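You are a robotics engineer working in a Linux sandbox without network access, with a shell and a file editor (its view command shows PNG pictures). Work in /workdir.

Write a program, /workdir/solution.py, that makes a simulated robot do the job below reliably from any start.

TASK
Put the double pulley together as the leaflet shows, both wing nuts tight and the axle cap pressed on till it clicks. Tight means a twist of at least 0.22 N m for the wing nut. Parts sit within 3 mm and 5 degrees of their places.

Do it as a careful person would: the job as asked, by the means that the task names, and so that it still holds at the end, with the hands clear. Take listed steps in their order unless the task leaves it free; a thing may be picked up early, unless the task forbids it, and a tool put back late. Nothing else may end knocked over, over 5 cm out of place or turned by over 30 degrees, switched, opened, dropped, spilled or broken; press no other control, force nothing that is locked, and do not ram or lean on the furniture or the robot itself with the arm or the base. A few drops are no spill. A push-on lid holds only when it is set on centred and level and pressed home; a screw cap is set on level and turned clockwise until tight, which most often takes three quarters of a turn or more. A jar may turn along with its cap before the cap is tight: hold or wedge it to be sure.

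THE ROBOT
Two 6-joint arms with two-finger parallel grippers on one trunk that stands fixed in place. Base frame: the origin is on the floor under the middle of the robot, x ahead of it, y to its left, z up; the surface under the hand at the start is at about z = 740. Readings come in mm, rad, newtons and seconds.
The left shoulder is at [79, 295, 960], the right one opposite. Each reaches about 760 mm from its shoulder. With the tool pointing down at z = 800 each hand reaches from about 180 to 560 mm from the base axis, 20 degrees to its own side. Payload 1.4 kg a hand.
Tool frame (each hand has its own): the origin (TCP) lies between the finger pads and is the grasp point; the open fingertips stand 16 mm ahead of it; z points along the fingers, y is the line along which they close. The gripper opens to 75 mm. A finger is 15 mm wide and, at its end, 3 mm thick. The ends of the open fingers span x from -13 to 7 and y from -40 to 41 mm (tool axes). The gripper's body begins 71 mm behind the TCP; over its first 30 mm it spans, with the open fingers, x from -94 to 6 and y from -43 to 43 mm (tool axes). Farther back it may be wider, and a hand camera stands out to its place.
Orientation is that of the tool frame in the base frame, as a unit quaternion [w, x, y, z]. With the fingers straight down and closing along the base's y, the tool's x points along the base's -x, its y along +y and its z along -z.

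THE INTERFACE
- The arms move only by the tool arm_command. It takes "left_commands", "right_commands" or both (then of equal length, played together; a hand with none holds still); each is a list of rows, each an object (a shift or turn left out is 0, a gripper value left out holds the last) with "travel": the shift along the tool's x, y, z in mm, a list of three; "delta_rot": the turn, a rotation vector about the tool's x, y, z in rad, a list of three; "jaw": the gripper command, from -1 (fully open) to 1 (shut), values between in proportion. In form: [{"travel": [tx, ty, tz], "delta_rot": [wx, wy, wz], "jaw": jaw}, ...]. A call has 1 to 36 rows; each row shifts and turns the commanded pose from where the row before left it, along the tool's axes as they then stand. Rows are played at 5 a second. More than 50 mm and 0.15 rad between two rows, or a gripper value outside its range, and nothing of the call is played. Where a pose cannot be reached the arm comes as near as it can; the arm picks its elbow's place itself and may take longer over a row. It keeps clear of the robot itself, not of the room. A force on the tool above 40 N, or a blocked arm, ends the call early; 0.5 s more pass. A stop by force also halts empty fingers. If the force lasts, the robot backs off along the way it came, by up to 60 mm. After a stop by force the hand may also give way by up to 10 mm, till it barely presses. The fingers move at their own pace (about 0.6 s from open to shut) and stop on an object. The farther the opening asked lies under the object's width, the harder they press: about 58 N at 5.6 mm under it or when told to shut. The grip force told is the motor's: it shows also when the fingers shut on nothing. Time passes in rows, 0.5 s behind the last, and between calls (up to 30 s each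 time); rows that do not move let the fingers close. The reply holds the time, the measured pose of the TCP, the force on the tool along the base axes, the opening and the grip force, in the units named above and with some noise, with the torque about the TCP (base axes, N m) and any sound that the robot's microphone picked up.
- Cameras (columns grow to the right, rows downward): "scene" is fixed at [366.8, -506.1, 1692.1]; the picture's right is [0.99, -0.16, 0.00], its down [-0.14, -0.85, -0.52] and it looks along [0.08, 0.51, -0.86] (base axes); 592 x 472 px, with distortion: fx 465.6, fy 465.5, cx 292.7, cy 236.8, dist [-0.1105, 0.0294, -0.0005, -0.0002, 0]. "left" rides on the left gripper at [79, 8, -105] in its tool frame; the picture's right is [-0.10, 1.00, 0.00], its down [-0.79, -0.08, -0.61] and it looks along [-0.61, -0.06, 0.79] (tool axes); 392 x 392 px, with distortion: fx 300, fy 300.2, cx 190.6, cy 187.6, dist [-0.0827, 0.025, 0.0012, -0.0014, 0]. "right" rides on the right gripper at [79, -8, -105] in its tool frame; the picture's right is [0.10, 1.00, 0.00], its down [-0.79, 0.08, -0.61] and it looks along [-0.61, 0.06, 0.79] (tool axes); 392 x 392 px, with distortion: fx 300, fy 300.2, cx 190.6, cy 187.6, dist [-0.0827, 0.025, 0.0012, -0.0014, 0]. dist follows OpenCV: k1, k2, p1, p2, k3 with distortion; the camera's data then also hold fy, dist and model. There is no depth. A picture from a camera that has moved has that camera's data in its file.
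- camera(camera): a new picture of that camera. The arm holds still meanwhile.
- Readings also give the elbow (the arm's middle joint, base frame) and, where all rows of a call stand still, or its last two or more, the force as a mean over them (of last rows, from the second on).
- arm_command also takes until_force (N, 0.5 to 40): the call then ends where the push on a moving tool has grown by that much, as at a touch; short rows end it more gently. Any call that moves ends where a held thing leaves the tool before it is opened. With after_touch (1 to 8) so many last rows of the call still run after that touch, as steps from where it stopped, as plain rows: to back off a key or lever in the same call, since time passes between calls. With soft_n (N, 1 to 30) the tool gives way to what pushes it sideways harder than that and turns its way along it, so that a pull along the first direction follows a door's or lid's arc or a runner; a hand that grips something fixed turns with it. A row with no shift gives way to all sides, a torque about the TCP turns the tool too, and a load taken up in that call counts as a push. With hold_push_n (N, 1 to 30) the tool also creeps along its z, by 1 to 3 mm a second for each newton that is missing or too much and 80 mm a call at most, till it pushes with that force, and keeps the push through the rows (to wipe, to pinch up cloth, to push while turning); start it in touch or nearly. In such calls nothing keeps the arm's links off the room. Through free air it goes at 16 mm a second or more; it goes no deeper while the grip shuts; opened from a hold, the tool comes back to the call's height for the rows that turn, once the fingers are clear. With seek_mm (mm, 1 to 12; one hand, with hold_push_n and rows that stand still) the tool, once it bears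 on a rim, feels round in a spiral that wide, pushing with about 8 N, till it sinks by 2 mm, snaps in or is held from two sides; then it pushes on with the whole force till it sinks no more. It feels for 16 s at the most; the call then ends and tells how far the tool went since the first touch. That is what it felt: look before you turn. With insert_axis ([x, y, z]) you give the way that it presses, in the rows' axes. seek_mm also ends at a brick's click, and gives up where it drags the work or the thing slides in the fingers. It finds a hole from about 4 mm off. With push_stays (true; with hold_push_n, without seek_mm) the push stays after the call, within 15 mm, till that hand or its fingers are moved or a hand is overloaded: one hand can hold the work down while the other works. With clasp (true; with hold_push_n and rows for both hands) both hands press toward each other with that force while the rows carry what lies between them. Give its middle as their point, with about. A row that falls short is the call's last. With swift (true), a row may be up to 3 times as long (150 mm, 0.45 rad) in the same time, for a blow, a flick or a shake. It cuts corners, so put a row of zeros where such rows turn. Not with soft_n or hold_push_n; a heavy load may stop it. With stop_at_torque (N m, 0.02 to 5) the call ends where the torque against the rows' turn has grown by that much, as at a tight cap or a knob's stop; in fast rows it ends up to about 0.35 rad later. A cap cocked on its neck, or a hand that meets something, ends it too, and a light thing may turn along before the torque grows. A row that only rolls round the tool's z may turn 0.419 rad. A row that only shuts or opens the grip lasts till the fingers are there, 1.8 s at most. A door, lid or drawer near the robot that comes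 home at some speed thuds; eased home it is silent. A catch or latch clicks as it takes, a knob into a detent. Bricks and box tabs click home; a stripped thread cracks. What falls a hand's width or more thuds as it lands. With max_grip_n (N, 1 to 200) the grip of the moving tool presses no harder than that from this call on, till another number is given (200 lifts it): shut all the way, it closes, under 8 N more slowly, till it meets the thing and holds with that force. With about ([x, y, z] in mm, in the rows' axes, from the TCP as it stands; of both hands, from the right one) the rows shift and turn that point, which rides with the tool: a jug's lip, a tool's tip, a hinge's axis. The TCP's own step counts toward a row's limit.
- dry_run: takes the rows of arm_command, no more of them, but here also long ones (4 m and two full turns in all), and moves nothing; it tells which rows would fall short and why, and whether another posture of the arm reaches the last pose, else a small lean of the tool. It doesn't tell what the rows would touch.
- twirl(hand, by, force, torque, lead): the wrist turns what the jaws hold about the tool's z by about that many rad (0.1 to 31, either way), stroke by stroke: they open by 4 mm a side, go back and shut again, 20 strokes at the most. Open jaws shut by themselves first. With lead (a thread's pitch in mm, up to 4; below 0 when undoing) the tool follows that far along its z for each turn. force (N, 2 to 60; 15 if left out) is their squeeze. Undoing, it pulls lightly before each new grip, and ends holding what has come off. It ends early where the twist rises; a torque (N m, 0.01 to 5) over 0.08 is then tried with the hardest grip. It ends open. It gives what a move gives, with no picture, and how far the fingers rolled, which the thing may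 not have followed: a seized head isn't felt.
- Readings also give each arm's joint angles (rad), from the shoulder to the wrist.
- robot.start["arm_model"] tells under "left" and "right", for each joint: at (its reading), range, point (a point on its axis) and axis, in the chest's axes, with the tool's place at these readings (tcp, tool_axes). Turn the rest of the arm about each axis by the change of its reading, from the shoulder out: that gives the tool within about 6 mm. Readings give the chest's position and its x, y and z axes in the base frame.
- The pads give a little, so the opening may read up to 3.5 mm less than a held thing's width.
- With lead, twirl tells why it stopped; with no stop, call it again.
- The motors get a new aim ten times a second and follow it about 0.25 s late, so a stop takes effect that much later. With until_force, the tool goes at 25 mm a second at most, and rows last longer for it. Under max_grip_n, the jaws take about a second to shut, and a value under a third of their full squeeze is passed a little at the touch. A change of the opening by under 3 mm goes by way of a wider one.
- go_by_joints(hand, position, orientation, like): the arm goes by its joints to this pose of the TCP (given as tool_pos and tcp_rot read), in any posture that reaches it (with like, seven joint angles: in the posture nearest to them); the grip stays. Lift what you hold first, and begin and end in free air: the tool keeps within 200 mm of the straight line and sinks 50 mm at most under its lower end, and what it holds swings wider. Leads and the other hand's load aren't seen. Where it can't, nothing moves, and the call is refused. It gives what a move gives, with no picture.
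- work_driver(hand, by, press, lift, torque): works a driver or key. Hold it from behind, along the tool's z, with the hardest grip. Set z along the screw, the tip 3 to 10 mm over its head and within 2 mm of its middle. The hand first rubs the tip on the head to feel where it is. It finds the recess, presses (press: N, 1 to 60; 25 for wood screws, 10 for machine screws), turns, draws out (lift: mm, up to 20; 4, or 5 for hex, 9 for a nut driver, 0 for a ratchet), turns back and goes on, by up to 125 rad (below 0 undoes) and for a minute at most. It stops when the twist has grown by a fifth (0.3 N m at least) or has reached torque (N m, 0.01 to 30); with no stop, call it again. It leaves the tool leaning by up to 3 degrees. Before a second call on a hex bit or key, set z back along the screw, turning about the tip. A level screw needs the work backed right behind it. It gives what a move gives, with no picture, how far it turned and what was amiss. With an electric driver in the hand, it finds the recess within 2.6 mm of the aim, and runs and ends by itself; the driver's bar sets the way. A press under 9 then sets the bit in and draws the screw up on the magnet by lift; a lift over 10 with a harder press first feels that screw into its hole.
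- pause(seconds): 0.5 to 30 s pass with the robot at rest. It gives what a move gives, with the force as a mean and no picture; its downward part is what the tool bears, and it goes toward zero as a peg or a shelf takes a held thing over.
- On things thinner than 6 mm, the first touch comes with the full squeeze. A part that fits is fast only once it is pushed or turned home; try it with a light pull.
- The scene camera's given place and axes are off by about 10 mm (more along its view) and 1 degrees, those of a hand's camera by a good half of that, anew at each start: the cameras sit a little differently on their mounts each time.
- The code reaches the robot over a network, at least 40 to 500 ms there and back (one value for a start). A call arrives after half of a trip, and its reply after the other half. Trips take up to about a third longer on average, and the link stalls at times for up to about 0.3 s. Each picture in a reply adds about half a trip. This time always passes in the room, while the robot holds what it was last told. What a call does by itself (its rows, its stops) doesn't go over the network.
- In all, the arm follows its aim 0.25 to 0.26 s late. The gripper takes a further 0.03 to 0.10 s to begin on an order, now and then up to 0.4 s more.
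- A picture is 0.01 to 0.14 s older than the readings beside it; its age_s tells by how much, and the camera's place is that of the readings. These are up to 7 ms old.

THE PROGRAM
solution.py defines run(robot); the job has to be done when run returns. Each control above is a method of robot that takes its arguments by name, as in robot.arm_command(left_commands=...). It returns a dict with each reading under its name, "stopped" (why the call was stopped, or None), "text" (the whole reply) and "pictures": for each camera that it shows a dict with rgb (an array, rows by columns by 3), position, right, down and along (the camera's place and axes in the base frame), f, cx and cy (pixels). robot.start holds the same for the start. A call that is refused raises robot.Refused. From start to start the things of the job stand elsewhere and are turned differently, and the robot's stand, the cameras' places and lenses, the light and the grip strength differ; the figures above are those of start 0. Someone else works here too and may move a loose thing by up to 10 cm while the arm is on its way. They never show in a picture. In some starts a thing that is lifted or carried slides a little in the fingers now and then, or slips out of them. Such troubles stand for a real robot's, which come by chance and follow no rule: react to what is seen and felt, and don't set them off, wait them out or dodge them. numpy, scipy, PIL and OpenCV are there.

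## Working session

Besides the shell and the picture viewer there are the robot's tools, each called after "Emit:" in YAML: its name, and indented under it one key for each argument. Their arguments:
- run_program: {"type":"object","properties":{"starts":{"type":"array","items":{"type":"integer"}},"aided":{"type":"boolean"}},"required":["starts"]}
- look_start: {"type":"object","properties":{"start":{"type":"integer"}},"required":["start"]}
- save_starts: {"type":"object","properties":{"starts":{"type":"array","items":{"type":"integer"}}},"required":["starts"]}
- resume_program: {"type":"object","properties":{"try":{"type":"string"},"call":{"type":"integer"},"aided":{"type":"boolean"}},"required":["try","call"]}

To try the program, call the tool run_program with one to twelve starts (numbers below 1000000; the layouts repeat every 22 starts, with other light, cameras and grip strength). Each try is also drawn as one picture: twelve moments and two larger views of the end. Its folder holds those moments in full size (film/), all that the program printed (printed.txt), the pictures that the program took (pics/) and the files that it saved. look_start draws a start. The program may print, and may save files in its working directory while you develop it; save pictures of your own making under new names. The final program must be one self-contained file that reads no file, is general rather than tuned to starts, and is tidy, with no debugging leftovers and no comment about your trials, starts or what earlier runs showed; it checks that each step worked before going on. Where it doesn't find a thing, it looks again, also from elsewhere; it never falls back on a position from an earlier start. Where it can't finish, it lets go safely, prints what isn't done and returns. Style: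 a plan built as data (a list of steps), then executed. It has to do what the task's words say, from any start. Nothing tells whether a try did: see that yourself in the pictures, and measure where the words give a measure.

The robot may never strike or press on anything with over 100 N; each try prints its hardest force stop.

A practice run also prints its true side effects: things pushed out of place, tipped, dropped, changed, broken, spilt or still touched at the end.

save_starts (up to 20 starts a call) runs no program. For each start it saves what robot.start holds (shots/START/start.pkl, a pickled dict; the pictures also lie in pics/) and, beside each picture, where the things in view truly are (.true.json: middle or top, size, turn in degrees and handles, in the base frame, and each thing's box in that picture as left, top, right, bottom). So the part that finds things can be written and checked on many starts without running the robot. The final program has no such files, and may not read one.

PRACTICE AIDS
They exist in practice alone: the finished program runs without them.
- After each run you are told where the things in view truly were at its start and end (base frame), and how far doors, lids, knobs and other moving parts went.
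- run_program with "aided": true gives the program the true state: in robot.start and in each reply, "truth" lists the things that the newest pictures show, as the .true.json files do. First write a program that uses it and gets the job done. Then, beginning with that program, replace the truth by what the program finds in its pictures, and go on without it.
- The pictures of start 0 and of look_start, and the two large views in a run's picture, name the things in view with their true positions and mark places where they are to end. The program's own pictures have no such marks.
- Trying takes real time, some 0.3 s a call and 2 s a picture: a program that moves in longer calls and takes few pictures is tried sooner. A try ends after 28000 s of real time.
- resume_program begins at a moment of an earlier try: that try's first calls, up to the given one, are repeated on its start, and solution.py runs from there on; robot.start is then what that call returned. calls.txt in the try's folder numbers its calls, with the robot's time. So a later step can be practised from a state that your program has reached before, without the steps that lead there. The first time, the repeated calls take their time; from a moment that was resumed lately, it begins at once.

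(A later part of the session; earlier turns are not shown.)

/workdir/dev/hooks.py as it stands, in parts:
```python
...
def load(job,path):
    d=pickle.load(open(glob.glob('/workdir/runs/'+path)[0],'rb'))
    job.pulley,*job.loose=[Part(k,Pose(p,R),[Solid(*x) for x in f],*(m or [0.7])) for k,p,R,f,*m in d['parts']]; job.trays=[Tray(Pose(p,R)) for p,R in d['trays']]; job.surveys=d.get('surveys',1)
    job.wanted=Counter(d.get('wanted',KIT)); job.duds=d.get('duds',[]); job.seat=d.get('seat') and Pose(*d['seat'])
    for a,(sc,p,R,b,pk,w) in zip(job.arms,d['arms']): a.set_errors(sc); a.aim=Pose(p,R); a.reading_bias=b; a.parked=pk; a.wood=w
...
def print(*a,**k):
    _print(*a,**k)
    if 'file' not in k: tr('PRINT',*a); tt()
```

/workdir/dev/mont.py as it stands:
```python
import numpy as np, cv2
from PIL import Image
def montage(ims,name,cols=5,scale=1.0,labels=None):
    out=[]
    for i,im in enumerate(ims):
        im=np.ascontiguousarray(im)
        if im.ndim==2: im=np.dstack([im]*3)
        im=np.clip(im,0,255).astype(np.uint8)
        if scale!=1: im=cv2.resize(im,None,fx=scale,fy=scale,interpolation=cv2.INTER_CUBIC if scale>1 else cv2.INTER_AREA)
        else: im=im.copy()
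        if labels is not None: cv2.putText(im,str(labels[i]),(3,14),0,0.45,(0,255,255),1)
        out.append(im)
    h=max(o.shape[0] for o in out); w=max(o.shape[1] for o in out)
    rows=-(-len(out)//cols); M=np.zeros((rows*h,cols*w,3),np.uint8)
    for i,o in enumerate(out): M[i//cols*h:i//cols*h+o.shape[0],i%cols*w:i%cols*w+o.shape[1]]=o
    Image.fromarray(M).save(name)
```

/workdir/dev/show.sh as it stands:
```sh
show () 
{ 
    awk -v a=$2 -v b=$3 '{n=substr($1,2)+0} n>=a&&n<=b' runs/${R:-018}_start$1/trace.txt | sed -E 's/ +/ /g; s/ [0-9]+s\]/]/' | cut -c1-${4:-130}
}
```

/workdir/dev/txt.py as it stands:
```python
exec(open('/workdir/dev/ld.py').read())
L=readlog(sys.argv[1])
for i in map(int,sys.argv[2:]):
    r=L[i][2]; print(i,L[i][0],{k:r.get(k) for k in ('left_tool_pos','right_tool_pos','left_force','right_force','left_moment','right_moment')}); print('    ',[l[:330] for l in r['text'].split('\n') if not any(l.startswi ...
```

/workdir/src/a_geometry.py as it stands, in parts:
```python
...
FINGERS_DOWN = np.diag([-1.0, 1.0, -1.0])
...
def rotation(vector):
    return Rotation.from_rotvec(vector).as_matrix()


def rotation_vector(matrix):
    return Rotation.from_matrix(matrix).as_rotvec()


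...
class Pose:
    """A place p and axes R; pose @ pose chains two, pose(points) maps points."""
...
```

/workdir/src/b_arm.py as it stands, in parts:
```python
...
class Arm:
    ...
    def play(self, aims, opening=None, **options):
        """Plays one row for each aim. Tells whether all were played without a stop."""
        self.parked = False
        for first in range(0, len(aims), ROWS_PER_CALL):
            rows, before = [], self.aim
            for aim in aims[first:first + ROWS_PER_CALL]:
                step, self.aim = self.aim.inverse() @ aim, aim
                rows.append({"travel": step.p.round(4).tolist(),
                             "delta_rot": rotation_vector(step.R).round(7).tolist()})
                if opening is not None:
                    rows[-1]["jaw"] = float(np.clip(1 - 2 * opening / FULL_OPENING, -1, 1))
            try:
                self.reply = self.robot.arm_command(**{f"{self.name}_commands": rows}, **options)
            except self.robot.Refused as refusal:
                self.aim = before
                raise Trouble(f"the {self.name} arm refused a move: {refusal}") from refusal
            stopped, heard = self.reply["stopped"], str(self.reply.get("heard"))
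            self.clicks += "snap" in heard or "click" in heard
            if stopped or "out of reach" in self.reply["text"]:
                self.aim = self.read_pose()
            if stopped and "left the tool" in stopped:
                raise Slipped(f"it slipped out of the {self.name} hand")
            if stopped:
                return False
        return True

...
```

View /workdir/tmp/a.png

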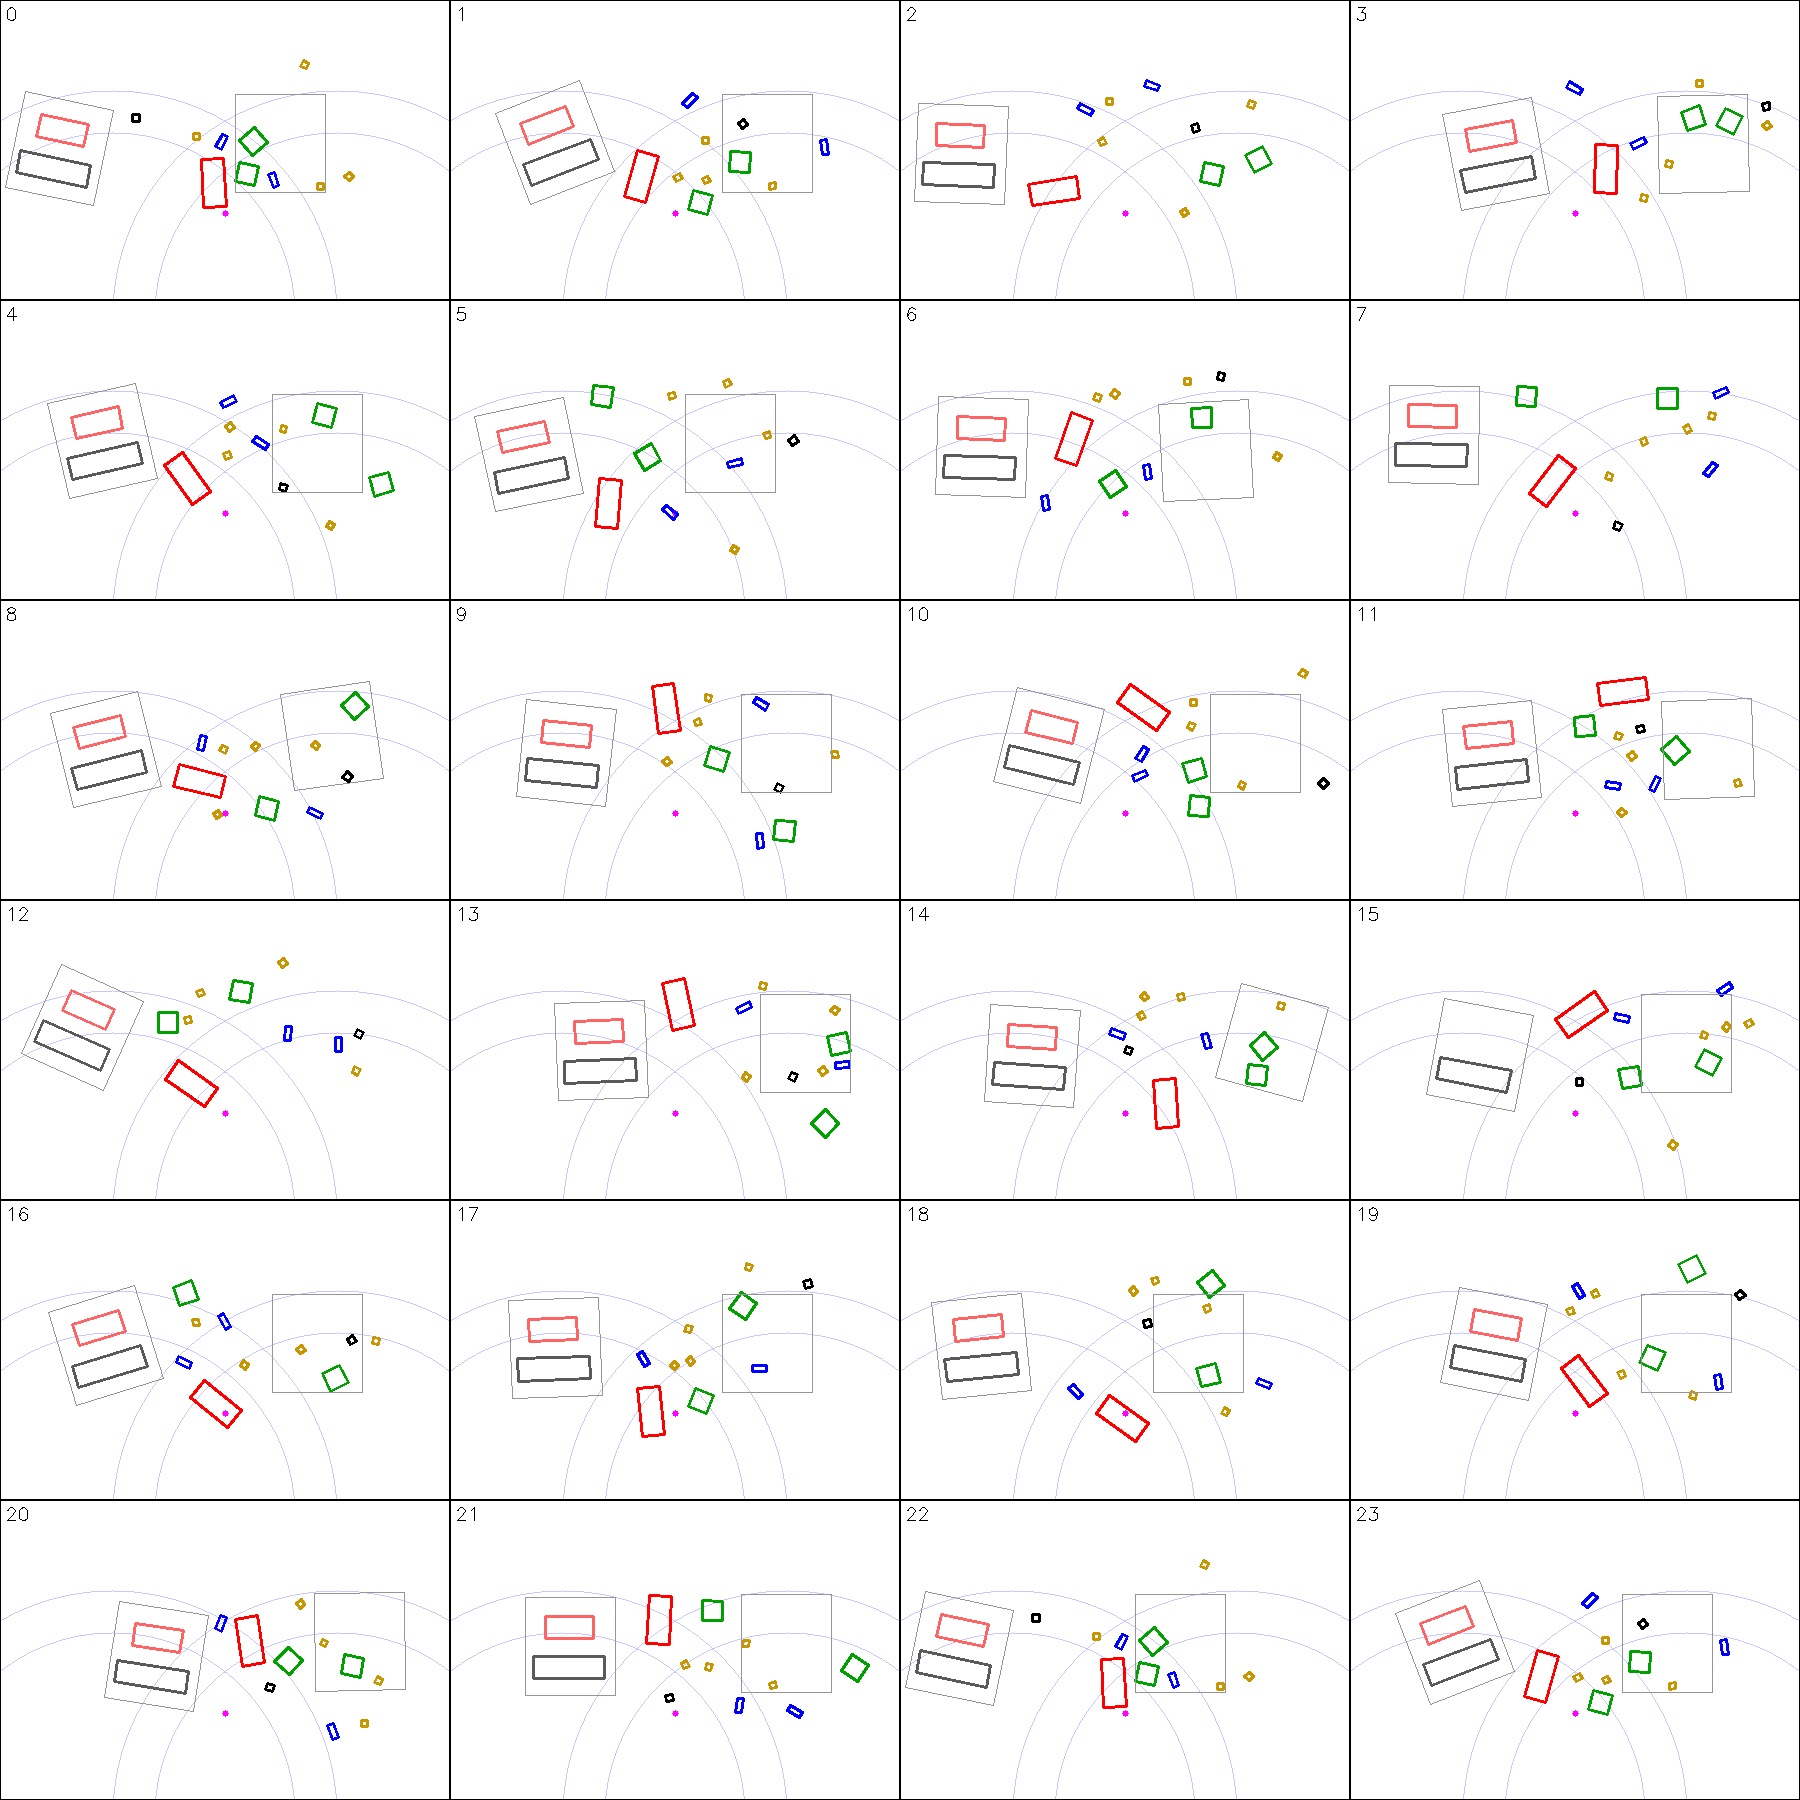

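```bash
cd /workdir; cat > dev/wr.py <<'E'
import sys,glob,re
for d in sorted(glob.glob(f'/workdir/runs/{sys.argv[1]}_*'),key=lambda d:int(d.split('start')[-1])):
    out=''; n=0
    for l in open(d+'/trace.txt'):
        if 'STEP tighten' in l or 'STEP set the cap' in l:
            if out: print(d.split('start')[-1],out)
            out=''; n=0
        m=re.search(r' (twist|wring) +(\d+) .*h(\S+) .*Mz (\S+) w (\S+)(.*)',l)
        if m and m.group(1)=='twist' and float(m.group(5))<30:
            n+=1
            if 'stopped' in m.group(6): out+=f' |{n}:'
        if m and m.group(1)=='wring': out+=' %.0f'%(100*float(m.group(4)))
        if 'NUT' in l and out: out+=' N'+(re.findall(r'\d\d\.\d',l)+['-'])[0]
    if out: print(d.split('start')[-1],out)
E
python dev/wr.py 019; python dev/wr.py 018
```

```text
2  |13: -2 18 30 25 25 31 33 33 N40.0
2  |13: -1 19 25 21 25 24 30 31 31 33 35 N40.0
7  |13: -2 22 24 28 27 26 24 28 34 28 32 37 N40.0
7  |12: 3 18 23 21 12 23 24 29 24 29 45 N40.0
9  |13: 0 20 22 28 27 19 25 25 33 33 34 N40.0
9  |13: -5 21 26 23 28 24 15 23 31 29 45 N40.0
15  |13: -2 30 23 21 31 30 28 30 34 33 N40.0
15  |12: N41.0 |13: -1 23 27 25 29 21 14 -4 11 25 25 29 30 31 36 56 N40.0
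16  |13: 3 22 24 27 26 28 25 44 N40.0
16  |13: -6 18 22 22 24 22 31 28 2 27 31 26 41 N40.0
18  |1: -22 5 1 3 5 6 |6: -20 1 7 4 6 3 |9: -21 5 1 5 48 N44.0
19  |13: 3 20 24 20 27 29 28 31 31 32 33 37 N40.0
19  |12: -4 23 22 18 24 8 21 36 30 33 N40.0
21  |13: 3 21 26 33 28 27 35 27 27 31 32 33 N40.0
21  |13: -2 16 14 19 28 43 9 26 29 29 32 34 34 41 N40.0
26  |9: 2 6 4 6 8 8 5 8 9 16 9 6 7 N44.0 |12: -1 10 25 25 31 32 31 30 7 27 33 30 36 N40.0
26  |12: 3 20 20 22 22 7 46 N41.0
34  |13: 1 23 21 36 24 24 32 34 50 N40.0
34  |12: 0 18 27 25 20 10 26 29 27 32 32 32 32 31 29 32 38 N40.0
1  |13: 4 14 22 27 27 23 21 25 31 32 38 N41.0
5  |12: -6 19 21 24 27 26 30 16 45 N40.0
6  |12: 0 20 25 29 25 31 33 27 25 15 26 39 29 33 N40.0
6  |12: 0 19 26 44 N41.0
8  |12: -6 12 10 17 26 25 27 28 29 29 41 N40.0
8  |13: -3 18 23 22 23 25 8 34 28 32 31 33 N40.0
11  |12: 6 18 27 26 27 24 29 31 18 35 34 30 N40.0
11  |13: -2 20 24 22 37 23 31 35 30 N40.0
13  |13: -1 23 24 28 28 27 35 29 32 34 31 N40.0
13  |13: -5 11 14 22 24 20 25 7 29 26 48 N40.0
14  |13: 2 19 29 27 30 28 32 32 32 29 8 32 40 33 N40.0
17  |13: 0 21 17 13 16 23 43 28 37 N40.0
```

```bash
cd /workdir; export R=019; . dev/show.sh; show 15 560 640 120 | grep "twist\|steer\|run_down\|hold_ring\|fit fr" | head -60; echo; show 26 515 560 120 | grep "twist\|steer\|run_down\|hold_ring\|fit fr" | head -40
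```

```text
[563] fit frame [287.36 -9.62 738.5 ] -104.8 d [-0.15 -1.56 -1.5 ] 0.0 s=0.50 
[563] hold_ring 1
[565] r steer 6 [267.36 -88.68 770.75] h74.8 lag [ 8.16 3.41 10.88] F [-1.2 0.4 0.9] Mz -0.05 w 52.1 
[566] r steer 3 [263.9 -88.05 760.41] h75.6 lag [ 5.6 3.93 10.89] F [ 0.2 -0.3 0.6] Mz 0.04 w 52.1 
[567] r hold_ring 2 [263.99 -88.36 759.72] h75.6 lag [ 5.7 3.63 10.19] F [-0.9 -0.4 0.6] Mz 0.02 w 27.1 
[568] fit frame [287.3 -9.6 738.8] -104.6 d [-0.07 0.02 -1.2 ] 0.3 s=0.52 
[569] l run_down 7 [300.11 38.66 826.33] h-35.0 lag [ 0.22 -0.1 2.44] F [ 1.9 -1.8 0.1] Mz 0.0 w 52.1 
[570] l steer 4 [298.87 39.76 800.53] h-35.4 lag [-0.82 0.92 4.21] F [-0.8 -0.7 0.8] Mz 0.01 w 52.1 
[571] l twist 9 [300.89 40.51 799.3 ] h-136.6 lag [0.98 1.71 0.57] F [ 1.5 -0.6 -0.3] Mz 0.04 w 14.7 
[572] l twist 10 [296.06 39.99 798.59] h43.2 lag [-3.81 1.27 -0.19] F [-1.4 0.3 0.2] Mz 0.01 w 51.7 
[573] l twist 14 [302.11 42.25 798.02] h-136.4 lag [ 2.18 3.41 -0.63] F [ 1.1 1.1 -0.4] Mz 0.0 w 14.7 
[574] l twist 10 [296.45 39.6 798.29] h43.5 lag [-3.41 0.87 -0.48] F [-0.2 -0.1 -1. ] Mz -0.01 w 51.9 
[575] l twist 14 [301.81 42.43 797.58] h-136.6 lag [ 1.88 3.61 -1.13] F [1. 0.9 0.6] Mz 0.02 w 14.7 
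[576] l twist 10 [295.62 38.89 798.01] h43.2 lag [-4.21 0.17 -0.69] F [ 1.7 -1.7 -0.4] Mz -0.01 w 51.9 
[577] l twist 14 [300.77 43.36 797.31] h-136.7 lag [ 0.88 4.51 -1.33] F [-0.3 3.4 -0.7] Mz -0.01 w 14.7 
[578] l twist 10 [296.14 39.1 798.07] h43.1 lag [-3.71 0.37 -0.69] F [-0.4 0.1 0.3] Mz 0.01 w 51.7 
[579] l twist 14 [301.79 42.88 797.97] h-136.7 lag [ 1.88 4.01 -0.63] F [1.1 0.6 0.3] Mz 0.01 w 14.7 
[580] l twist 10 [296.24 40.1 797.77] h42.9 lag [-3.61 1.37 -0.99] F [ 0.2 -0.9 -0.4] Mz 0.0 w 51.7 
[581] l twist 14 [301.18 42.77 797.3 ] h-136.5 lag [ 1.28 3.91 -1.33] F [1.7 0.6 0.1] Mz 0.01 w 14.7 
[582] l twist 10 [295.75 39.7 797.79] h43.3 lag [-4.11 0.97 -0.98] F [0.7 0.3 0.6] Mz 0.0 w 51.7 
[583] l twist 14 [300.87 43.19 796.89] h-136.5 lag [ 0.98 4.31 -1.73] F [ 1. 0.2 -0.9] Mz 0.04 w 14.7 
[584] l twist 10 [294.9 39.79 798.47] h43.2 lag [-4.91 1.07 -0.28] F [0.3 0.2 0.2] Mz -0.01 w 51.7 
[585] l twist 14 [301.38 42.95 798.06] h-136.8 lag [ 1.48 4.11 -0.63] F [ 1.5 -1.2 -0.3] Mz 0.07 w 14.5 
[586] l twist 10 [295.45 40.08 798.06] h42.8 lag [-4.41 1.37 -0.7 ] F [-0.3 -0.2 -0.1] Mz 0.04 w 52.5 
[587] l twist 14 [300.15 43.48 797.51] h-136.9 lag [ 0.28 4.61 -1.13] F [ 0.7 1.8 -0.2] Mz 0.05 w 14.3 
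[588] l twist 10 [295.35 40.47 798.76] h42.7 lag [-4.51 1.77 0. ] F [ 0.6 0.1 -0.2] Mz 0.0 w 52.3 
[589] l twist 14 [300.36 43.35 798.32] h-136.6 lag [ 0.48 4.51 -0.33] F [ 1.1 -0.1 -1.2] Mz 0.04 w 14.1 
[590] l twist 10 [295.54 40.59 798.39] h43.1 lag [-4.31 1.87 -0.39] F [ 0.1 0.3 -0.3] Mz -0.02 w 52.1 
[591] l twist 14 [300.67 42.84 798.1 ] h-137.1 lag [ 0.78 4.01 -0.63] F [ 1.7 -0.2 -0.4] Mz 0.03 w 14.1 
[592] l twist 10 [295.33 40.48 798.15] h42.8 lag [-4.51 1.77 -0.6 ] F [0.9 0. 0.5] Mz 0.02 w 52.1 
[593] l twist 14 [300.6 43.68 797.78] h-135.7 lag [ 0.68 4.91 -1.03] F [2.2 1.3 0.9] Mz 0.12 w 14.1 
[594] l twist 10 [295.52 40.49 798.33] h44.3 lag [-4.32 1.76 -0.46] F [ 1.2 -0.1 -0.4] Mz 0.01 w 52.1 
[595] l twist 14 [296.33 42.27 798.59] h-22.2 lag [0. 0. 0.] F [ 0.2 0.1 -0.3] Mz -0.02 w 14.1 stopped in row 7 (left ha
[611] fit frame [284.96 -10.79 738.5 ] -105.1 d [-2.34 -1.19 -1.5 ] -0.5 s=0.56 
[617] fit frame [284.89 -10.54 738.9 ] -104.7 d [-0.07 0.25 -1.1 ] 0.3 s=0.50 
[617] hold_ring -1
[619] l steer 4 [305.99 76.63 772.42] h-104.7 lag [-1.3 1.26 1.56] F [-0.2 0.6 0.1] Mz 0.03 w 65.9 
[620] l steer 3 [307.48 76.19 760.85] h-104.8 lag [-1.54 1.24 1.58] F [-0.2 -0.5 0.6] Mz -0.04 w 65.9 
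[621] l hold_ring 2 [307.42 76.27 760.53] h-104.8 lag [-1.64 1.34 1.28] F [-0.3 0.2 0.1] Mz -0.03 w 40.9 
[622] fit frame [285.57 -10.81 738.5 ] -105.3 d [ 0.68 -0.27 -1.5 ] -0.5 s=0.51 
[623] r run_down 26 [276.67 -56.42 832.66] h-213.9 lag [4.31 2.59 9.07] F [0.1 0.5 0. ] Mz -0.02 w 52.1 
[624] r steer 5 [274.03 -57.92 801.92] h-213.3 lag [ 5.95 3.72 12.45] F [-0.1 -0.6 -0.4] Mz 0.01 w 52.1 
[625] r twist 14 [272.27 -59.08 801.76] h-41.1 lag [-0.19 -0.06 3.22] F [ 0.2 0.5 -3.3] Mz 0.09 w 14.7 
[626] r twist 10 [277.35 -56.76 807.24] h-221.7 lag [4.98 2.23 8.67] F [ 0.3 1.6 -1.2] Mz -0.01 w 51.7 
[627] r twist 14 [271.67 -58.21 806.33] h-41.3 lag [-0.79 0.74 7.82] F [0.1 1. 0.4] Mz 0.03 w 14.7 
[628] r twist 10 [276.85 -56.65 807.73] h-221.8 lag [4.48 2.33 9.17] F [ 0.5 0.3 -1. ] Mz -0.02 w 51.7 
[629] r twist 14 [272.36 -58.51 806.95] h-41.3 lag [-0.09 0.44 8.42] F [-0.2 0.3 0. ] Mz 0.05 w 14.7 
[630] r twist 10 [277.54 -57.25 808.64] h-221.8 lag [ 5.18 1.73 10.07] F [0.9 0.5 0.1] Mz -0.04 w 51.7 
[631] r twist 14 [271.95 -58. 807.62] h-41.2 lag [-0.49 0.94 9.12] F [ 0.6 1.4 -0.1] Mz 0.01 w 14.7 
[632] r twist 10 [276.85 -56.54 808.53] h-221.7 lag [4.48 2.43 9.97] F [ 0.6 -0.1 -0.3] Mz 0.02 w 51.7 
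[633] r twist 14 [272.76 -58.71 807.45] h-41.1 lag [0.31 0.24 8.92] F [-0.5 0.6 0.1] Mz 0.01 w 14.7 
[634] r twist 10 [278.02 -56.86 808.75] h-221.6 lag [ 5.68 2.13 10.17] F [ 0.8 1.4 -0.7] Mz 0.0 w 51.7 
[635] r twist 14 [272.27 -58.2 807.85] h-41.1 lag [-0.19 0.74 9.32] F [-0.6 0.4 -0.3] Mz 0.02 w 14.5 
[636] r twist 10 [277.82 -57.57 808.55] h-221.8 lag [5.48 1.43 9.97] F [ 0. 1.1 -0.2] Mz 0.0 w 51.4 
[637] r twist 14 [271.36 -57.39 808.2 ] h-40.8 lag [-1.09 1.54 9.72] F [ 0.1 1.9 -0.1] Mz 0.05 w 13.7 
[638] r twist 10 [277.33 -56.86 808.66] h-221.7 lag [ 4.98 2.13 10.07] F [ 1.6 -0.4 0.3] Mz 0.01 w 51.7 
[639] r twist 14 [272.05 -58.99 808.94] h-41.1 lag [-0.39 -0.06 10.42] F [-1.5 0.7 0.5] Mz 0.01 w 1.7 

[517] fit frame [289.06 -0.37 741.3 ] 85.0 d [-0.9 0.24 1.3 ] -1.3 s=0.54 
[521] fit frame [290.15 -1.37 741.5 ] 85.2 d [ 1.09 -1.01 1.5 ] 0.2 s=0.50 
[521] hold_ring 1
[523] l steer 5 [296.87 88.44 772.98] h-95.3 lag [-1.04 1.01 1.17] F [-1.2 0.1 0.7] Mz 0.01 w 65.7 
[524] l steer 3 [297.98 87.32 763.6 ] h-95.0 lag [-0.83 -0.24 2. ] F [-0.2 -0.3 -0.1] Mz -0.02 w 65.7 
[525] l hold_ring 2 [297.88 87.42 763.6 ] h-95.0 lag [-0.93 -0.14 2. ] F [ 0.1 -0.6 0.5] Mz 0.0 w 41.0 
[526] fit frame [291.26 -1.7 741.3 ] 83.5 d [ 1.12 -0.32 1.3 ] -1.6 s=0.50 
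[527] r run_down 26 [286.09 -52.68 822.8 ] h-214.3 lag [ 0.51 -1.31 -3.55] F [-0.3 -1.2 -0.1] Mz 0.03 w 51.5 
[528] r steer 4 [287.75 -50.36 804.95] h-214.4 lag [ 2.72 -0.35 0.2 ] F [ 0.3 -0.2 -0.2] Mz -0.01 w 51.5 
[529] r twist 14 [286.08 -52.11 803.29] h-41.3 lag [ 0.47 -0.85 1.82] F [ 0. -0.9 3. ] Mz 0.05 w 14.8 
[530] r twist 10 [287.98 -53.28 798.35] h-221.4 lag [ 2.39 -1.92 -3.02] F [0.5 0.5 0.5] Mz -0.01 w 51.8 
[531] r twist 14 [284.22 -51.07 798.6 ] h-41.0 lag [-1.43 0.25 -2.88] F [-0.4 -0.6 0.1] Mz 0.04 w 14.8 
[532] r twist 10 [286.4 -53.3 798.14] h-221.1 lag [ 0.79 -1.91 -3.22] F [-1.2 -1.2 0.2] Mz -0.01 w 51.9 
[533] r twist 14 [283.45 -51.23 798.71] h-40.2 lag [-2.23 0.15 -2.78] F [ 0.4 -0.5 0.1] Mz 0.15 w 14.8 
[534] r twist 10 [288.53 -54.63 798.23] h-220.6 lag [ 2.98 -3.31 -3.15] F [0.5 0.5 0.3] Mz -0.06 w 51.8 
[535] r twist 14 [282.39 -50.1 798.48] h-40.9 lag [-3.33 1.25 -3.08] F [-1. 0.5 -0.2] Mz 0.08 w 14.8 
[536] r twist 10 [289.79 -55.51 798.26] h-221.4 lag [ 4.28 -4.21 -3.13] F [-0.2 -0.5 0.1] Mz 0.01 w 51.9 
[537] r twist 14 [281.98 -49.94 798.18] h-40.7 lag [-3.73 1.45 -3.28] F [-0.5 1.1 -0.1] Mz 0.05 w 14.8 
[538] r twist 10 [288.05 -53.46 798.13] h-221.0 lag [ 2.48 -2.11 -3.24] F [0.1 1.3 0.2] Mz 0.02 w 51.8 
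[539] r twist 14 [281.58 -49.45 798.06] h-40.8 lag [-4.13 1.95 -3.38] F [-0.2 1.6 -0.3] Mz 0.06 w 14.0 
[540] r twist 10 [287.87 -53.57 798.34] h-220.9 lag [ 2.28 -2.21 -3.03] F [ 0.4 0.6 -0.4] Mz -0.01 w 52.0 
[541] r twist 14 [282.56 -50.33 798.37] h-41.2 lag [-3.13 1.05 -3.08] F [0.9 0.6 0.3] Mz 0.04 w 14.0 
[542] r twist 10 [290.07 -55.5 798.26] h-221.4 lag [ 4.59 -4.22 -3.12] F [ 0.7 0.1 -0.4] Mz 0.01 w 52.0 
[543] r twist 14 [281.67 -49.72 797.88] h-40.9 lag [-4.03 1.65 -3.58] F [-1.6 -1.5 0.2] Mz 0.08 w 14.0 
[544] r twist 10 [292.47 -60.05 796.29] h-222.1 lag [ 6.98 -8.81 -5.23] F [ 2.1 -1.2 0. ] Mz -0.09 w 52.0 
[545] r twist 14 [264.14 -58.36 798.88] h16.8 lag [0. 0. 0.] F [ 0.2 -0.1 0.9] Mz -0.02 w 10.2 stopped in row 11 (right 
```

```bash
cd /workdir; python dev/txt.py 019_start26 530 531 534 535 536 537 542 543 544 545 | grep -v "^    " | sed -E "s/'//g; s/arm_command//; s/_tool_pos//g; s/left/L/g; s/right/R/g"; export R=019; . dev/show.sh; show 26 545 560 170 | cut -c1-330; ls runs/019_start26/ov | awk '$1>"0515" && $1<"0565"' | tr '\n' ' '
```

```text
530  {L: [301.4, 83.7, 762.2], R: [281.0, -40.8, 801.0], L_force: [0.0, 0.6, 1.5], R_force: [0.5, 0.5, 0.5], L_moment: [0.03, 0.05, -0.06], R_moment: [0.01, -0.03, -0.01]}
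531  {L: [301.3, 83.7, 762.2], R: [281.3, -39.9, 800.2], L_force: [-0.2, -0.8, 0.4], R_force: [-0.4, -0.6, 0.1], L_moment: [0.03, 0.03, -0.04], R_moment: [0.23, 0.06, 0.04]}
534  {L: [300.8, 83.7, 762.2], R: [281.6, -42.2, 800.9], L_force: [0.1, 1.1, 0.3], R_force: [0.5, 0.5, 0.3], L_moment: [-0.04, 0.04, -0.01], R_moment: [0.0, 0.01, -0.06]}
535  {L: [300.9, 83.7, 762.2], R: [279.4, -38.9, 800.0], L_force: [-0.1, -1.0, -0.3], R_force: [-1.0, 0.5, -0.2], L_moment: [0.0, 0.04, 0.0], R_moment: [0.26, -0.08, 0.08]}
536  {L: [300.8, 83.6, 762.2], R: [282.9, -43.1, 800.9], L_force: [-0.2, 0.1, 0.6], R_force: [-0.2, -0.5, 0.1], L_moment: [0.03, 0.02, -0.03], R_moment: [-0.01, -0.01, 0.01]}
537  {L: [300.9, 83.7, 762.2], R: [279.0, -38.7, 799.8], L_force: [0.6, -1.0, 0.4], R_force: [-0.5, 1.1, -0.1], L_moment: [0.03, 0.05, 0.01], R_moment: [0.21, -0.01, 0.05]}
542  {L: [300.9, 83.7, 762.2], R: [283.2, -43.1, 800.9], L_force: [-1.1, 1.3, 0.9], R_force: [0.7, 0.1, -0.4], L_moment: [0.0, 0.02, -0.02], R_moment: [-0.04, -0.05, 0.01]}
543  {L: [300.8, 83.7, 762.2], R: [278.7, -38.5, 799.5], L_force: [1.4, -0.2, 0.3], R_force: [-1.6, -1.5, 0.2], L_moment: [-0.08, 0.04, 0.03], R_moment: [0.22, 0.03, 0.08]}
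544  {L: [300.8, 83.8, 762.2], R: [285.6, -47.7, 798.8], L_force: [-0.5, 1.5, 1.6], R_force: [2.1, -1.2, 0.0], L_moment: [-0.02, -0.02, -0.15], R_moment: [0.0, 0.0, -0.09]}
545  {L: [301.0, 83.0, 762.7], R: [259.2, -46.4, 798.5], L_force: [0.0, 0.2, -0.3], R_force: [0.2, -0.1, 0.9], L_moment: [-0.11, 0.03, -0.03], R_moment: [0.05, 0.06, -0.02]}
[545] r twist 14 [264.14 -58.36 798.88] h16.8 lag [0. 0. 0.] F [ 0.2 -0.1 0.9] Mz -0.02 w 10.2 stopped in row 11 (right hand): the torque grew by the amount asked; the co
[545] wring 0.8338575059479462 0.06
[546] r wring 2 [264.63 -58.17 798.87] h16.7 lag [0.5 0.2 0. ] F [-0.9 -1.5 0.5] Mz 0.02 w 10.1 
[547] r wring 2 [264.92 -56.75 798.72] h11.3 lag [1. 1.6 0. ] F [ 0.6 1.2 -0.3] Mz 0.06 w 10.0 
[548] r wring 2 [264.91 -55.38 798.68] h5.3 lag [1.2 2.9 0.1] F [0.8 0.5 0.8] Mz 0.04 w 10.0 
[549] r wring 2 [264.61 -53.33 798.69] h-0.4 lag [1.1 4.9 0.3] F [ 0.8 1.4 -0.4] Mz 0.06 w 9.9 
[550] r wring 2 [264.2 -51.49 798.45] h-6.6 lag [0.9 6.7 0.3] F [1. 1.8 0.1] Mz 0.08 w 9.9 
[551] r wring 2 [264.63 -49.72 798.35] h-12.2 lag [1.5 8.4 0.4] F [-2.1 2. 1.6] Mz 0.08 w 9.8 
[552] r wring 2 [264.94 -48.15 798.48] h-18.3 lag [2. 9.9 0.8] F [-0.8 1.6 -0.1] Mz 0.05 w 9.8 
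[553] r wring 2 [265.66 -46.72 798.47] h-24.2 lag [ 2.9 11.3 1.1] F [-1.6 4.2 0.5] Mz 0.08 w 9.7 
[554] r wring 2 [266.3 -44.94 798.34] h-30.4 lag [ 3.7 13. 1.3] F [-0.1 2.6 -0.1] Mz 0.09 w 9.6 
[555] r wring 2 [267.06 -43.38 798.72] h-35.8 lag [ 4.6 14.5 2. ] F [ 0.5 3.1 -0.2] Mz 0.16 w 9.5 
[556] r wring 2 [267.74 -42.38 798.5 ] h-42.3 lag [ 5.4 15.4 2.1] F [-0.6 3.3 0.6] Mz 0.09 w 9.3 
[557] r wring 2 [268.74 -41.13 798.35] h-48.3 lag [ 6.5 16.6 2.3] F [1.1 3.5 0. ] Mz 0.06 w 9.3 
[558] r wring 2 [270.07 -40.28 798.58] h-54.6 lag [ 7.9 17.4 2.9] F [0.4 3.2 0.2] Mz 0.07 w 9.3 
[559] r relax 3 [271.45 -38.71 798.71] h-54.5 lag [1.4 1.6 0.3] F [-1.3 2.5 1.4] Mz 0.01 w 9.1 
[559] PRINT Trying to tighten the first wing nut: the fingers did not close on the wing nut.
[559] TRUTH [('pulley fr', [289.0, -4.0], -98.0, [740.0, 792.0]), ('pulley wh', [290.0, -4.0], -151.0, [762.0, 776.0]), ('cheek pla', [289.0, -4.0], 82.0, [776.0, 781.0])
[559] free_hands
[560] l relax 2 [297.58 85.63 764.58] h-95.7 lag [-0.3 -1.8 1. ] F [ 1.1 -3.3 -0.9] Mz 0.07 w 41.0 
0517_frame.jpg 0521_frame.jpg 0526_frame.jpg 
```

```bash
cd /workdir; export R=019; . dev/show.sh; show 15 845 856 250 | cut -c1-300; show 15 955 1000 130
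```

```text
[845] fit frame [288.87 -9.98 738.5 ] -105.0 d [-0.53 -0.2 -1.5 ] -0.1 s=0.49 
[845] hold_ring -1
[846] l fly 30 [310.07 78.46 802.53] h-104.6 lag [-2.05 1.87 2.11] F [0.2 0.2 1. ] Mz 0.02 w 65.9 
[847] l steer 5 [310.33 76.86 770.89] h-105.1 lag [-3.89 2.1 0.6 ] F [-0.6 0.4 -0.1] Mz 0.01 w 65.9 
[848] l steer 3 [314.13 75.89 761.81] h-105.2 lag [-1.87 1.29 1.94] F [0.3 0.3 0. ] Mz 0.0 w 65.9 
[849] l hold_ring 2 [313.5 75.7 761.01] h-105.2 lag [-2.47 1.09 1.14] F [0.3 1.6 1. ] Mz -0.07 w 40.9 
[850] fit frame [289.88 -10.7 738.5 ] -106.5 d [ 1.01 -0.72 -1.5 ] -1.5 s=0.49 
[850] NUT (np.float64(40.0), 142)
[850] TRUTH [('pulley fr', [292.0, -11.0], -107.0, [740.0, 792.0]), ('pulley wh', [291.0, -11.0], 172.0, [744.0, 757.0]), ('cheek pla', [291.0, -11.0], -106.0, [775.0, 780.0]), ('eye plate', [294.0, -4.0], -106.0, [757.0, 762.0]), ('brass spa', [277.
[851] r run_down 25 [280.42 -57.54 833.83] h-218.4 lag [ 4.83 1.05 10.24] F [-0.2 0.2 -0.4] Mz -0.02 w 51.9 
[852] r steer 5 [277.03 -57.11 802.3 ] h-217.5 lag [ 6.21 2.54 14.01] F [0.9 1.1 1.7] Mz 0.0 w 51.9 
[853] r twist 14 [276.16 -59.54 801.36] h-42.1 lag [ 0.47 -0.93 2.8 ] F [ 0.1 2.1 -3.2] Mz 0.01 w 14.7 
[854] r twist 10 [280.95 -56.93 809.64] h-222.8 lag [ 5.35 1.64 11.05] F [ 0.8 0. -1. ] Mz -0.01 w 51.7 
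[855] r twist 14 [283.7 -54.7 812.73] h81.3 lag [0. 0. 0.] F [0.9 0.2 0.7] Mz -0.02 w 0.0 stopped in row 7 (right hand): the held thing left the tool; the commanded pose is now the measured one 
[855] PRINT Trying to tighten the second wing nut: it slipped out of the right hand.
[855] TRUTH [('pulley fr', [291.0, -12.0], -107.0, [740.0, 792.0]), ('pulley wh', [291.0, -11.0], 171.0, [744.0, 757.0]), ('cheek pla', [291.0, -11.0], -107.0, [775.0, 780.0]), ('eye plate', [293.0, -5.0], -106.0, [757.0, 762.0]), ('brass spa', [276.
[855] free_hands
[856] l relax 2 [312.98 75.51 761.12] h-105.1 lag [-0.5 -0.2 0.1] F [ 0.8 -0.2 0.5] Mz 0.07 w 40.9 
[955] l steer 5 [313.58 75.07 772.08] h-106.7 lag [1.03 0.66 4.39] F [-0.3 -0.9 1.3] Mz 0.03 w 65.9 
[956] l steer 3 [315.02 74.24 761.65] h-106.8 lag [1.52 0.12 5.13] F [-0.3 0.1 1.1] Mz 0.0 w 65.9 
[957] l hold_ring 2 [314.68 74.17 760.97] h-106.8 lag [1.22 0.02 4.43] F [ 0.9 -0.6 0.6] Mz 0.02 w 40.9 
[958] fit frame [289.27 -11.39 738.8 ] -107.6 d [ 0.62 -0.28 -1.2 ] -0.8 s=0.50 
[958] NUT (np.float64(41.0), 101)
[958] TRUTH [('pulley fr', [291.0, -12.0], -108.0, [740.0, 792.0]), ('pulley wh', [291.0, -12.0], 171.0, [744.0, 757.0]), ('cheek 
[959] r run_down 19 [273.11 -59.93 823.48] h-259.5 lag [-1.05 -0.89 -0.29] F [-0.5 1. -0.5] Mz 0.02 w 52.3 
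[960] r steer 4 [275.12 -57.96 801.86] h-258.7 lag [-0.05 0.19 2.75] F [ 0.7 -0.5 0. ] Mz 0.01 w 52.3 
[961] r twist 11 [274.74 -60.09 800.88] h-28.2 lag [0. 0. 0.] F [-1.8 0. -0.6] Mz -0.04 w 14.7 stopped in row 10 (right hand): the
[961] wring 0.8442157875458459 0.06
[962] r wring 2 [274.84 -59.99 800.88] h-28.2 lag [0.1 0.1 0. ] F [-0.6 0.3 -0.8] Mz -0.01 w 14.7 
[963] r wring 2 [274.67 -59.96 801.07] h-31.5 lag [0. 0.1 0.2] F [ 0.7 -0.1 0.6] Mz 0.23 w 14.7 
[964] r wring 2 [274.66 -59.99 801.06] h-36.9 lag [0.1 0. 0.2] F [ 0. -0.3 1.2] Mz 0.27 w 14.7 
[965] r wring 2 [274.49 -60.05 801.05] h-40.1 lag [ 0. -0.1 0.2] F [ 1. -0.6 1.3] Mz 0.25 w 14.7 
[966] r wring 2 [274.4 -59.97 801.05] h-46.0 lag [ 0. -0.1 0.2] F [ 0.5 -1.4 0.9] Mz 0.29 w 14.7 
[967] r wring 2 [274.04 -59.92 801.04] h-49.2 lag [-0.3 -0.1 0.2] F [0. 0.5 1.8] Mz 0.21 w 14.7 
[968] r wring 2 [273.76 -59.3 801.04] h-55.8 lag [-0.5 0.4 0.2] F [-0.1 0.7 1.8] Mz 0.14 w 14.3 
[969] r relax 2 [273.56 -59.5 800.94] h-55.5 lag [-0.2 -0.2 -0.1] F [-0.8 -0.6 -1.7] Mz -0.02 w 14.3 
[970] r twist 10 [275.96 -60.09 797.68] h-235.3 lag [ 1.83 -1.03 -1.13] F [0.3 0.4 0.9] Mz -0.02 w 52.3 
[970] wring 0.8442157875458459 0.06
[971] r wring 2 [274.28 -59.76 798.18] h-235.1 lag [ 0.13 -0.73 -0.63] F [-0.4 -0.3 0. ] Mz -0.04 w 14.5 
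[972] r wring 2 [274.59 -60.47 798.06] h-239.4 lag [ 0.43 -1.33 -0.73] F [ 0.4 -0.1 0.6] Mz 0.11 w 14.1 
[973] r wring 2 [274.93 -60.87 798.24] h-244.7 lag [ 0.73 -1.63 -0.53] F [ 0.9 -0.8 0. ] Mz 0.25 w 13.9 
[974] r wring 2 [274.45 -61.18 798.1 ] h-250.0 lag [ 0.23 -1.83 -0.63] F [ 0.5 -0.8 -0.3] Mz 0.25 w 13.9 
[975] r wring 2 [274.15 -61.21 798.36] h-255.9 lag [-0.07 -1.73 -0.33] F [1.1 0.2 0.1] Mz 0.29 w 13.9 
[976] r wring 2 [274.04 -61.27 798.31] h-258.7 lag [-0.17 -1.73 -0.33] F [ 2.1 -0.6 0.9] Mz 0.3 w 13.9 
[977] r wring 2 [273.92 -61.35 798.29] h-261.6 lag [-0.27 -1.73 -0.33] F [ 1. -0.5 -0.3] Mz 0.31 w 13.9 
[978] r wring 2 [273.62 -61.31 798.35] h-264.7 lag [-0.57 -1.63 -0.23] F [-0.8 -1.1 0.2] Mz 0.36 w 13.9 
[979] r wring 2 [273.6 -61.36 798.32] h-266.8 lag [-0.57 -1.63 -0.23] F [-1.2 0.4 -0.2] Mz 0.56 w 13.9 
[980] r relax 2 [274.01 -61.45 798.25] h-266.2 lag [ 0.4 -0.1 -0.1] F [-2.6 -0.2 0.3] Mz 0.04 w 13.9 
[981] r tighten 2 [273.52 -60.95 798.14] h-266.2 lag [-0.1 0.4 -0.2] F [ 0.4 -0.1 -1.1] Mz 0.01 w 51.9 
[982] r tighten 4 [272.47 -62.05 827.71] h-266.2 lag [-1.1 -1.1 -2.7] F [-0.1 0.7 0.1] Mz -0.03 w 51.9 
[983] l relax 2 [314.89 74.37 761.28] h-106.7 lag [0.2 0.2 0.3] F [ 0.6 0.2 -2.3] Mz 0.01 w 40.9 
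[984] l tighten 2 [314.49 74.37 761.27] h-106.4 lag [-0.2 0.2 0.3] F [ 1.1 -0.3 -0.6] Mz 0.0 w 65.1 
[985] fit frame [289.92 -12.72 739.2 ] -108.1 d [ 0.65 -1.33 -0.8 ] -0.5 s=0.57 
[985] NUT (np.float64(40.0), 116)
[985] TRUTH [('pulley fr', [291.0, -12.0], -108.0, [740.0, 792.0]), ('pulley wh', [291.0, -12.0], 171.0, [744.0, 757.0]), ('cheek 
[986] r rise 3 [272.24 -62.74 846.97] h-265.7 lag [-0.37 -0.75 -3.03] F [ 0.1 -0.5 -0.1] Mz 0.05 w 51.9 
[987] l rise 6 [314.52 74.35 851.52] h-106.1 lag [ 0.08 -0.04 1.49] F [ 0.5 1.1 -0.6] Mz 0.03 w 65.1 
[988] l fly 29 [249.62 490.57 925.03] h45.1 lag [-1.32 -0.41 4.88] F [-0.3 -0.7 -1. ] Mz -0.02 w 75.0 
[988] TRUTH [('pulley fr', [291.0, -12.0], -108.0, [740.0, 792.0]), ('pulley wh', [291.0, -12.0], 171.0, [744.0, 757.0]), ('cheek 
[988] CHECKPOINT tighten the second wing nut True real 3416
[988] STEP set the cap on the axle
[988] pick_up cap right held [ 0. 0. 16.] lean 0 cost 0.46
[989] r fly 14 [415.36 -10.97 793.97] h39.8 lag [1.13 1.55 5.94] F [0.1 0. 0.3] Mz 0.01 w 35.7 
[990] fit cap [414.7 -14.44 740. ] 0.0 d [ 0.46 -1.89 0. ] 0.0 s=0.60 
[991] r steer 4 [414.6 -13.64 771.19] h39.4 lag [1.07 2.34 5.09] F [-0.2 -0.8 -0.8] Mz 0.02 w 35.7 
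[992] r steer 2 [414.95 -14.85 761.06] h39.1 lag [1.33 1.94 4.17] F [0.5 0.2 0.7] Mz 0.03 w 35.7 
[993] r touch_down 3 [414.74 -15.39 756.56] h39.0 lag [1.13 1.44 3.67] F [-0.2 -0.9 -0.1] Mz 0.01 w 35.7 
[994] r touch_down 3 [414.84 -15.02 754.05] h39.0 lag [1.23 1.84 5.17] F [0.6 1.2 2.7] Mz 0.03 w 35.7 
[995] r touch_down 3 [414.75 -14.92 753.75] h39.0 lag [1.13 1.94 8.87] F [-0.5 -1.2 3.4] Mz 0.03 w 35.7 
[996] r pick_up 2 [415.24 -15.03 753.97] h38.6 lag [1.63 1.84 9.07] F [-0.3 0.4 2.8] Mz 0.02 w 16.8 
[996] find_post cap right held [ 0.08 0. 16.22] lean 0 cost 0.46 48.0
[997] r rise 7 [415.54 -14.21 846.07] h38.8 lag [ 0.25 0.83 -3.9 ] F [-0.6 0.9 -0.7] Mz -0.04 w 16.8 
[998] r fly 17 [291.02 -12.88 832.88] h-18.9 lag [ 1.06 -0.17 3.45] F [-0.2 0.4 0.7] Mz -0.04 w 16.8 
[998] line_up cap right held [ 0.08 0. 16.22] lean 0 cost 0.46 [0. 0. 0.]
[999] r steer 3 [289.56 -12.54 815.82] h-19.4 lag [0.63 0.01 3.85] F [-1.2 0.5 0.4] Mz 0.01 w 16.8 
[1000] fit cap [289.98 -12.13 799.97] -57.9 d [0.7 0.02 0. ] 0.0 s=0.71 
[1000] fit frame [288.49 -11.49 738.5 ] -107.5 d [-1.42 1.22 -1.5 ] 0.5 s=0.46 
```

```bash
cd /workdir; cat > dev/sync.py <<'E'
exec(open('/workdir/dev/ld.py').read())
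def pose(r,n):
    w,x,y,z=r[n+'_tcp_rot']; return Pose(r[n+'_tool_pos'],Rotation.from_quat([x,y,z,w]).as_matrix())
for d in sorted(glob.glob(f'/workdir/runs/{sys.argv[1]}_*'),key=lambda d:int(d.split('start')[-1])):
    L=[]
    with open(d+'/log.pkl','rb') as f:
        for i in range(95): L.append(pickle.load(f))
    o=''
    for n in('left','right'):
        A=A0=pose(L[0][2],n); P=[];Q=[];W=[]
        for name,k,r in L[1:]:
            if name=='arm_command' and n+'_commands' in k:
                for row in k[n+'_commands']: A=A@Pose(row['travel'],rotation(row['delta_rot']))
                P.append(A.p); Q.append(pose(r,n).p); W.append(rotation_vector(pose(r,n).R@A.R.T))
        P,Q=np.array(P),np.array(Q); R=Rotation.align_vectors(Q-Q.mean(0),P-P.mean(0))[0]
        res=Q-Q.mean(0)-R.apply(P-P.mean(0))
        o+=f' {n[0]} mean {(Q-P).mean(0).round(1)} max {np.linalg.norm(Q-P,axis=1).max():.0f} rot {np.degrees(R.as_rotvec()).round(1)} res {res.std(0).round(1)} t0 {np.degrees(rotation_vector(FINGERS_DOWN@A0.R.T)).round(1)}'
    print(d.split('start')[-1],o)
E
python dev/sync.py 019; grep -l go_by_joints dev/*.py
```

```text
0  l mean [-0.6 -0.   0.8] max 5 rot [-0.1  0.1  0.1] res [1.4 1.2 2.3] t0 [-0.1  0.5  0. ] r mean [-0.6  0.5  0.4] max 5 rot [-0.3  0.2  0.1] res [1.5 0.9 1.7] t0 [1.4 0.5 0.5]
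2  l mean [-0.4 -0.3  1.4] max 4 rot [-0.  -0.2  0.2] res [1.2 0.9 1.7] t0 [0.5 0.  0.1] r mean [-0.1  0.9  0.3] max 6 rot [ 0.1  0.2 -0. ] res [1.4 1.  2.1] t0 [0.9 0.1 0.2]
7  l mean [-0.5 -0.1  0.2] max 4 rot [0.  0.  0.1] res [1.1 0.8 1.8] t0 [-1.  -0.8 -0.1] r mean [0.2 0.2 0.5] max 4 rot [-0.2  0.1 -0.1] res [1.3 0.6 2. ] t0 [1.  0.1 0.2]
9  l mean [-0.4 -0.5  0.2] max 6 rot [-0.1 -0.1  0.1] res [1.6 1.7 2.7] t0 [0.  0.6 0. ] r mean [-0.3  0.4 -0.1] max 7 rot [-0.3 -0.2 -0.1] res [1.4 1.5 2.6] t0 [-0.3  0.1  0.1]
15  l mean [-0.5 -0.3  0.4] max 6 rot [0.1 0.  0.1] res [1.3 0.8 2.2] t0 [0.6 0.  0.2] r mean [0.1 0.  1.5] max 7 rot [ 0.1 -0.4  0. ] res [0.8 0.8 2.4] t0 [-0.5  0.   0.1]
16  l mean [-0.8  0.   0.4] max 6 rot [-0.  -0.1  0.1] res [1.1 1.  2.4] t0 [-0.1  0.3  0.1] r mean [0.1 0.1 0.3] max 5 rot [-0.1 -0.2 -0.1] res [1.3 1.1 1.9] t0 [ 0.1  0.5 -0.1]
18  l mean [-0.6  0.2  0.4] max 6 rot [-0.   0.2  0.1] res [1.1 1.2 2.4] t0 [-0.3  0.2  0. ] r mean [-0.2  0.5  0. ] max 5 rot [-0.1 -0.  -0.1] res [1.  1.  1.9] t0 [ 0.2  0.5 -0.1]
19  l mean [-0.2  0.1  0.1] max 5 rot [ 0.1 -0.2  0.1] res [1.2 1.1 2.2] t0 [ 0.5 -0.1  0.2] r mean [-0.3  0.4  0.9] max 5 rot [ 0.  0. -0.] res [1.  0.8 2.4] t0 [ 1.3 -0.1  0. ]
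20  l mean [-0.9  0.   0.8] max 5 rot [ 0.1 -0.1  0.1] res [1.2 0.8 2.1] t0 [-1.  -1.   0.2] r mean [-0.4  0.1  0.7] max 6 rot [-0.1 -0.3 -0.1] res [0.9 0.9 2.4] t0 [-0.5  0.   0. ]
21  l mean [-0.5  0.   0.9] max 6 rot [-0.1 -0.3  0.2] res [1.  1.2 2.8] t0 [-1.  -0.8  0.1] r mean [-0.2  0.6  0.5] max 4 rot [-0.2 -0.   0. ] res [1.1 0.8 2.1] t0 [-0.5  0.3  0.2]
26  l mean [-1.   0.6  0.4] max 5 rot [0.1 0.2 0.2] res [1.2 0.6 2. ] t0 [0.5 0.  0.2] r mean [ 0.4  0.8 -0.3] max 6 rot [-0.   0.1  0.1] res [1.4 1.5 2.1] t0 [-0.6  0.   0. ]
34  l mean [-0.3  0.1  0.6] max 5 rot [ 0.1 -0.1  0.1] res [1.  1.1 2.5] t0 [-0.2  0.5  0. ] r mean [-0.1  0.3  0.4] max 5 rot [-0.  0. -0.] res [1.1 0.9 1.9] t0 [ 0.1  0.3 -0.1]
```

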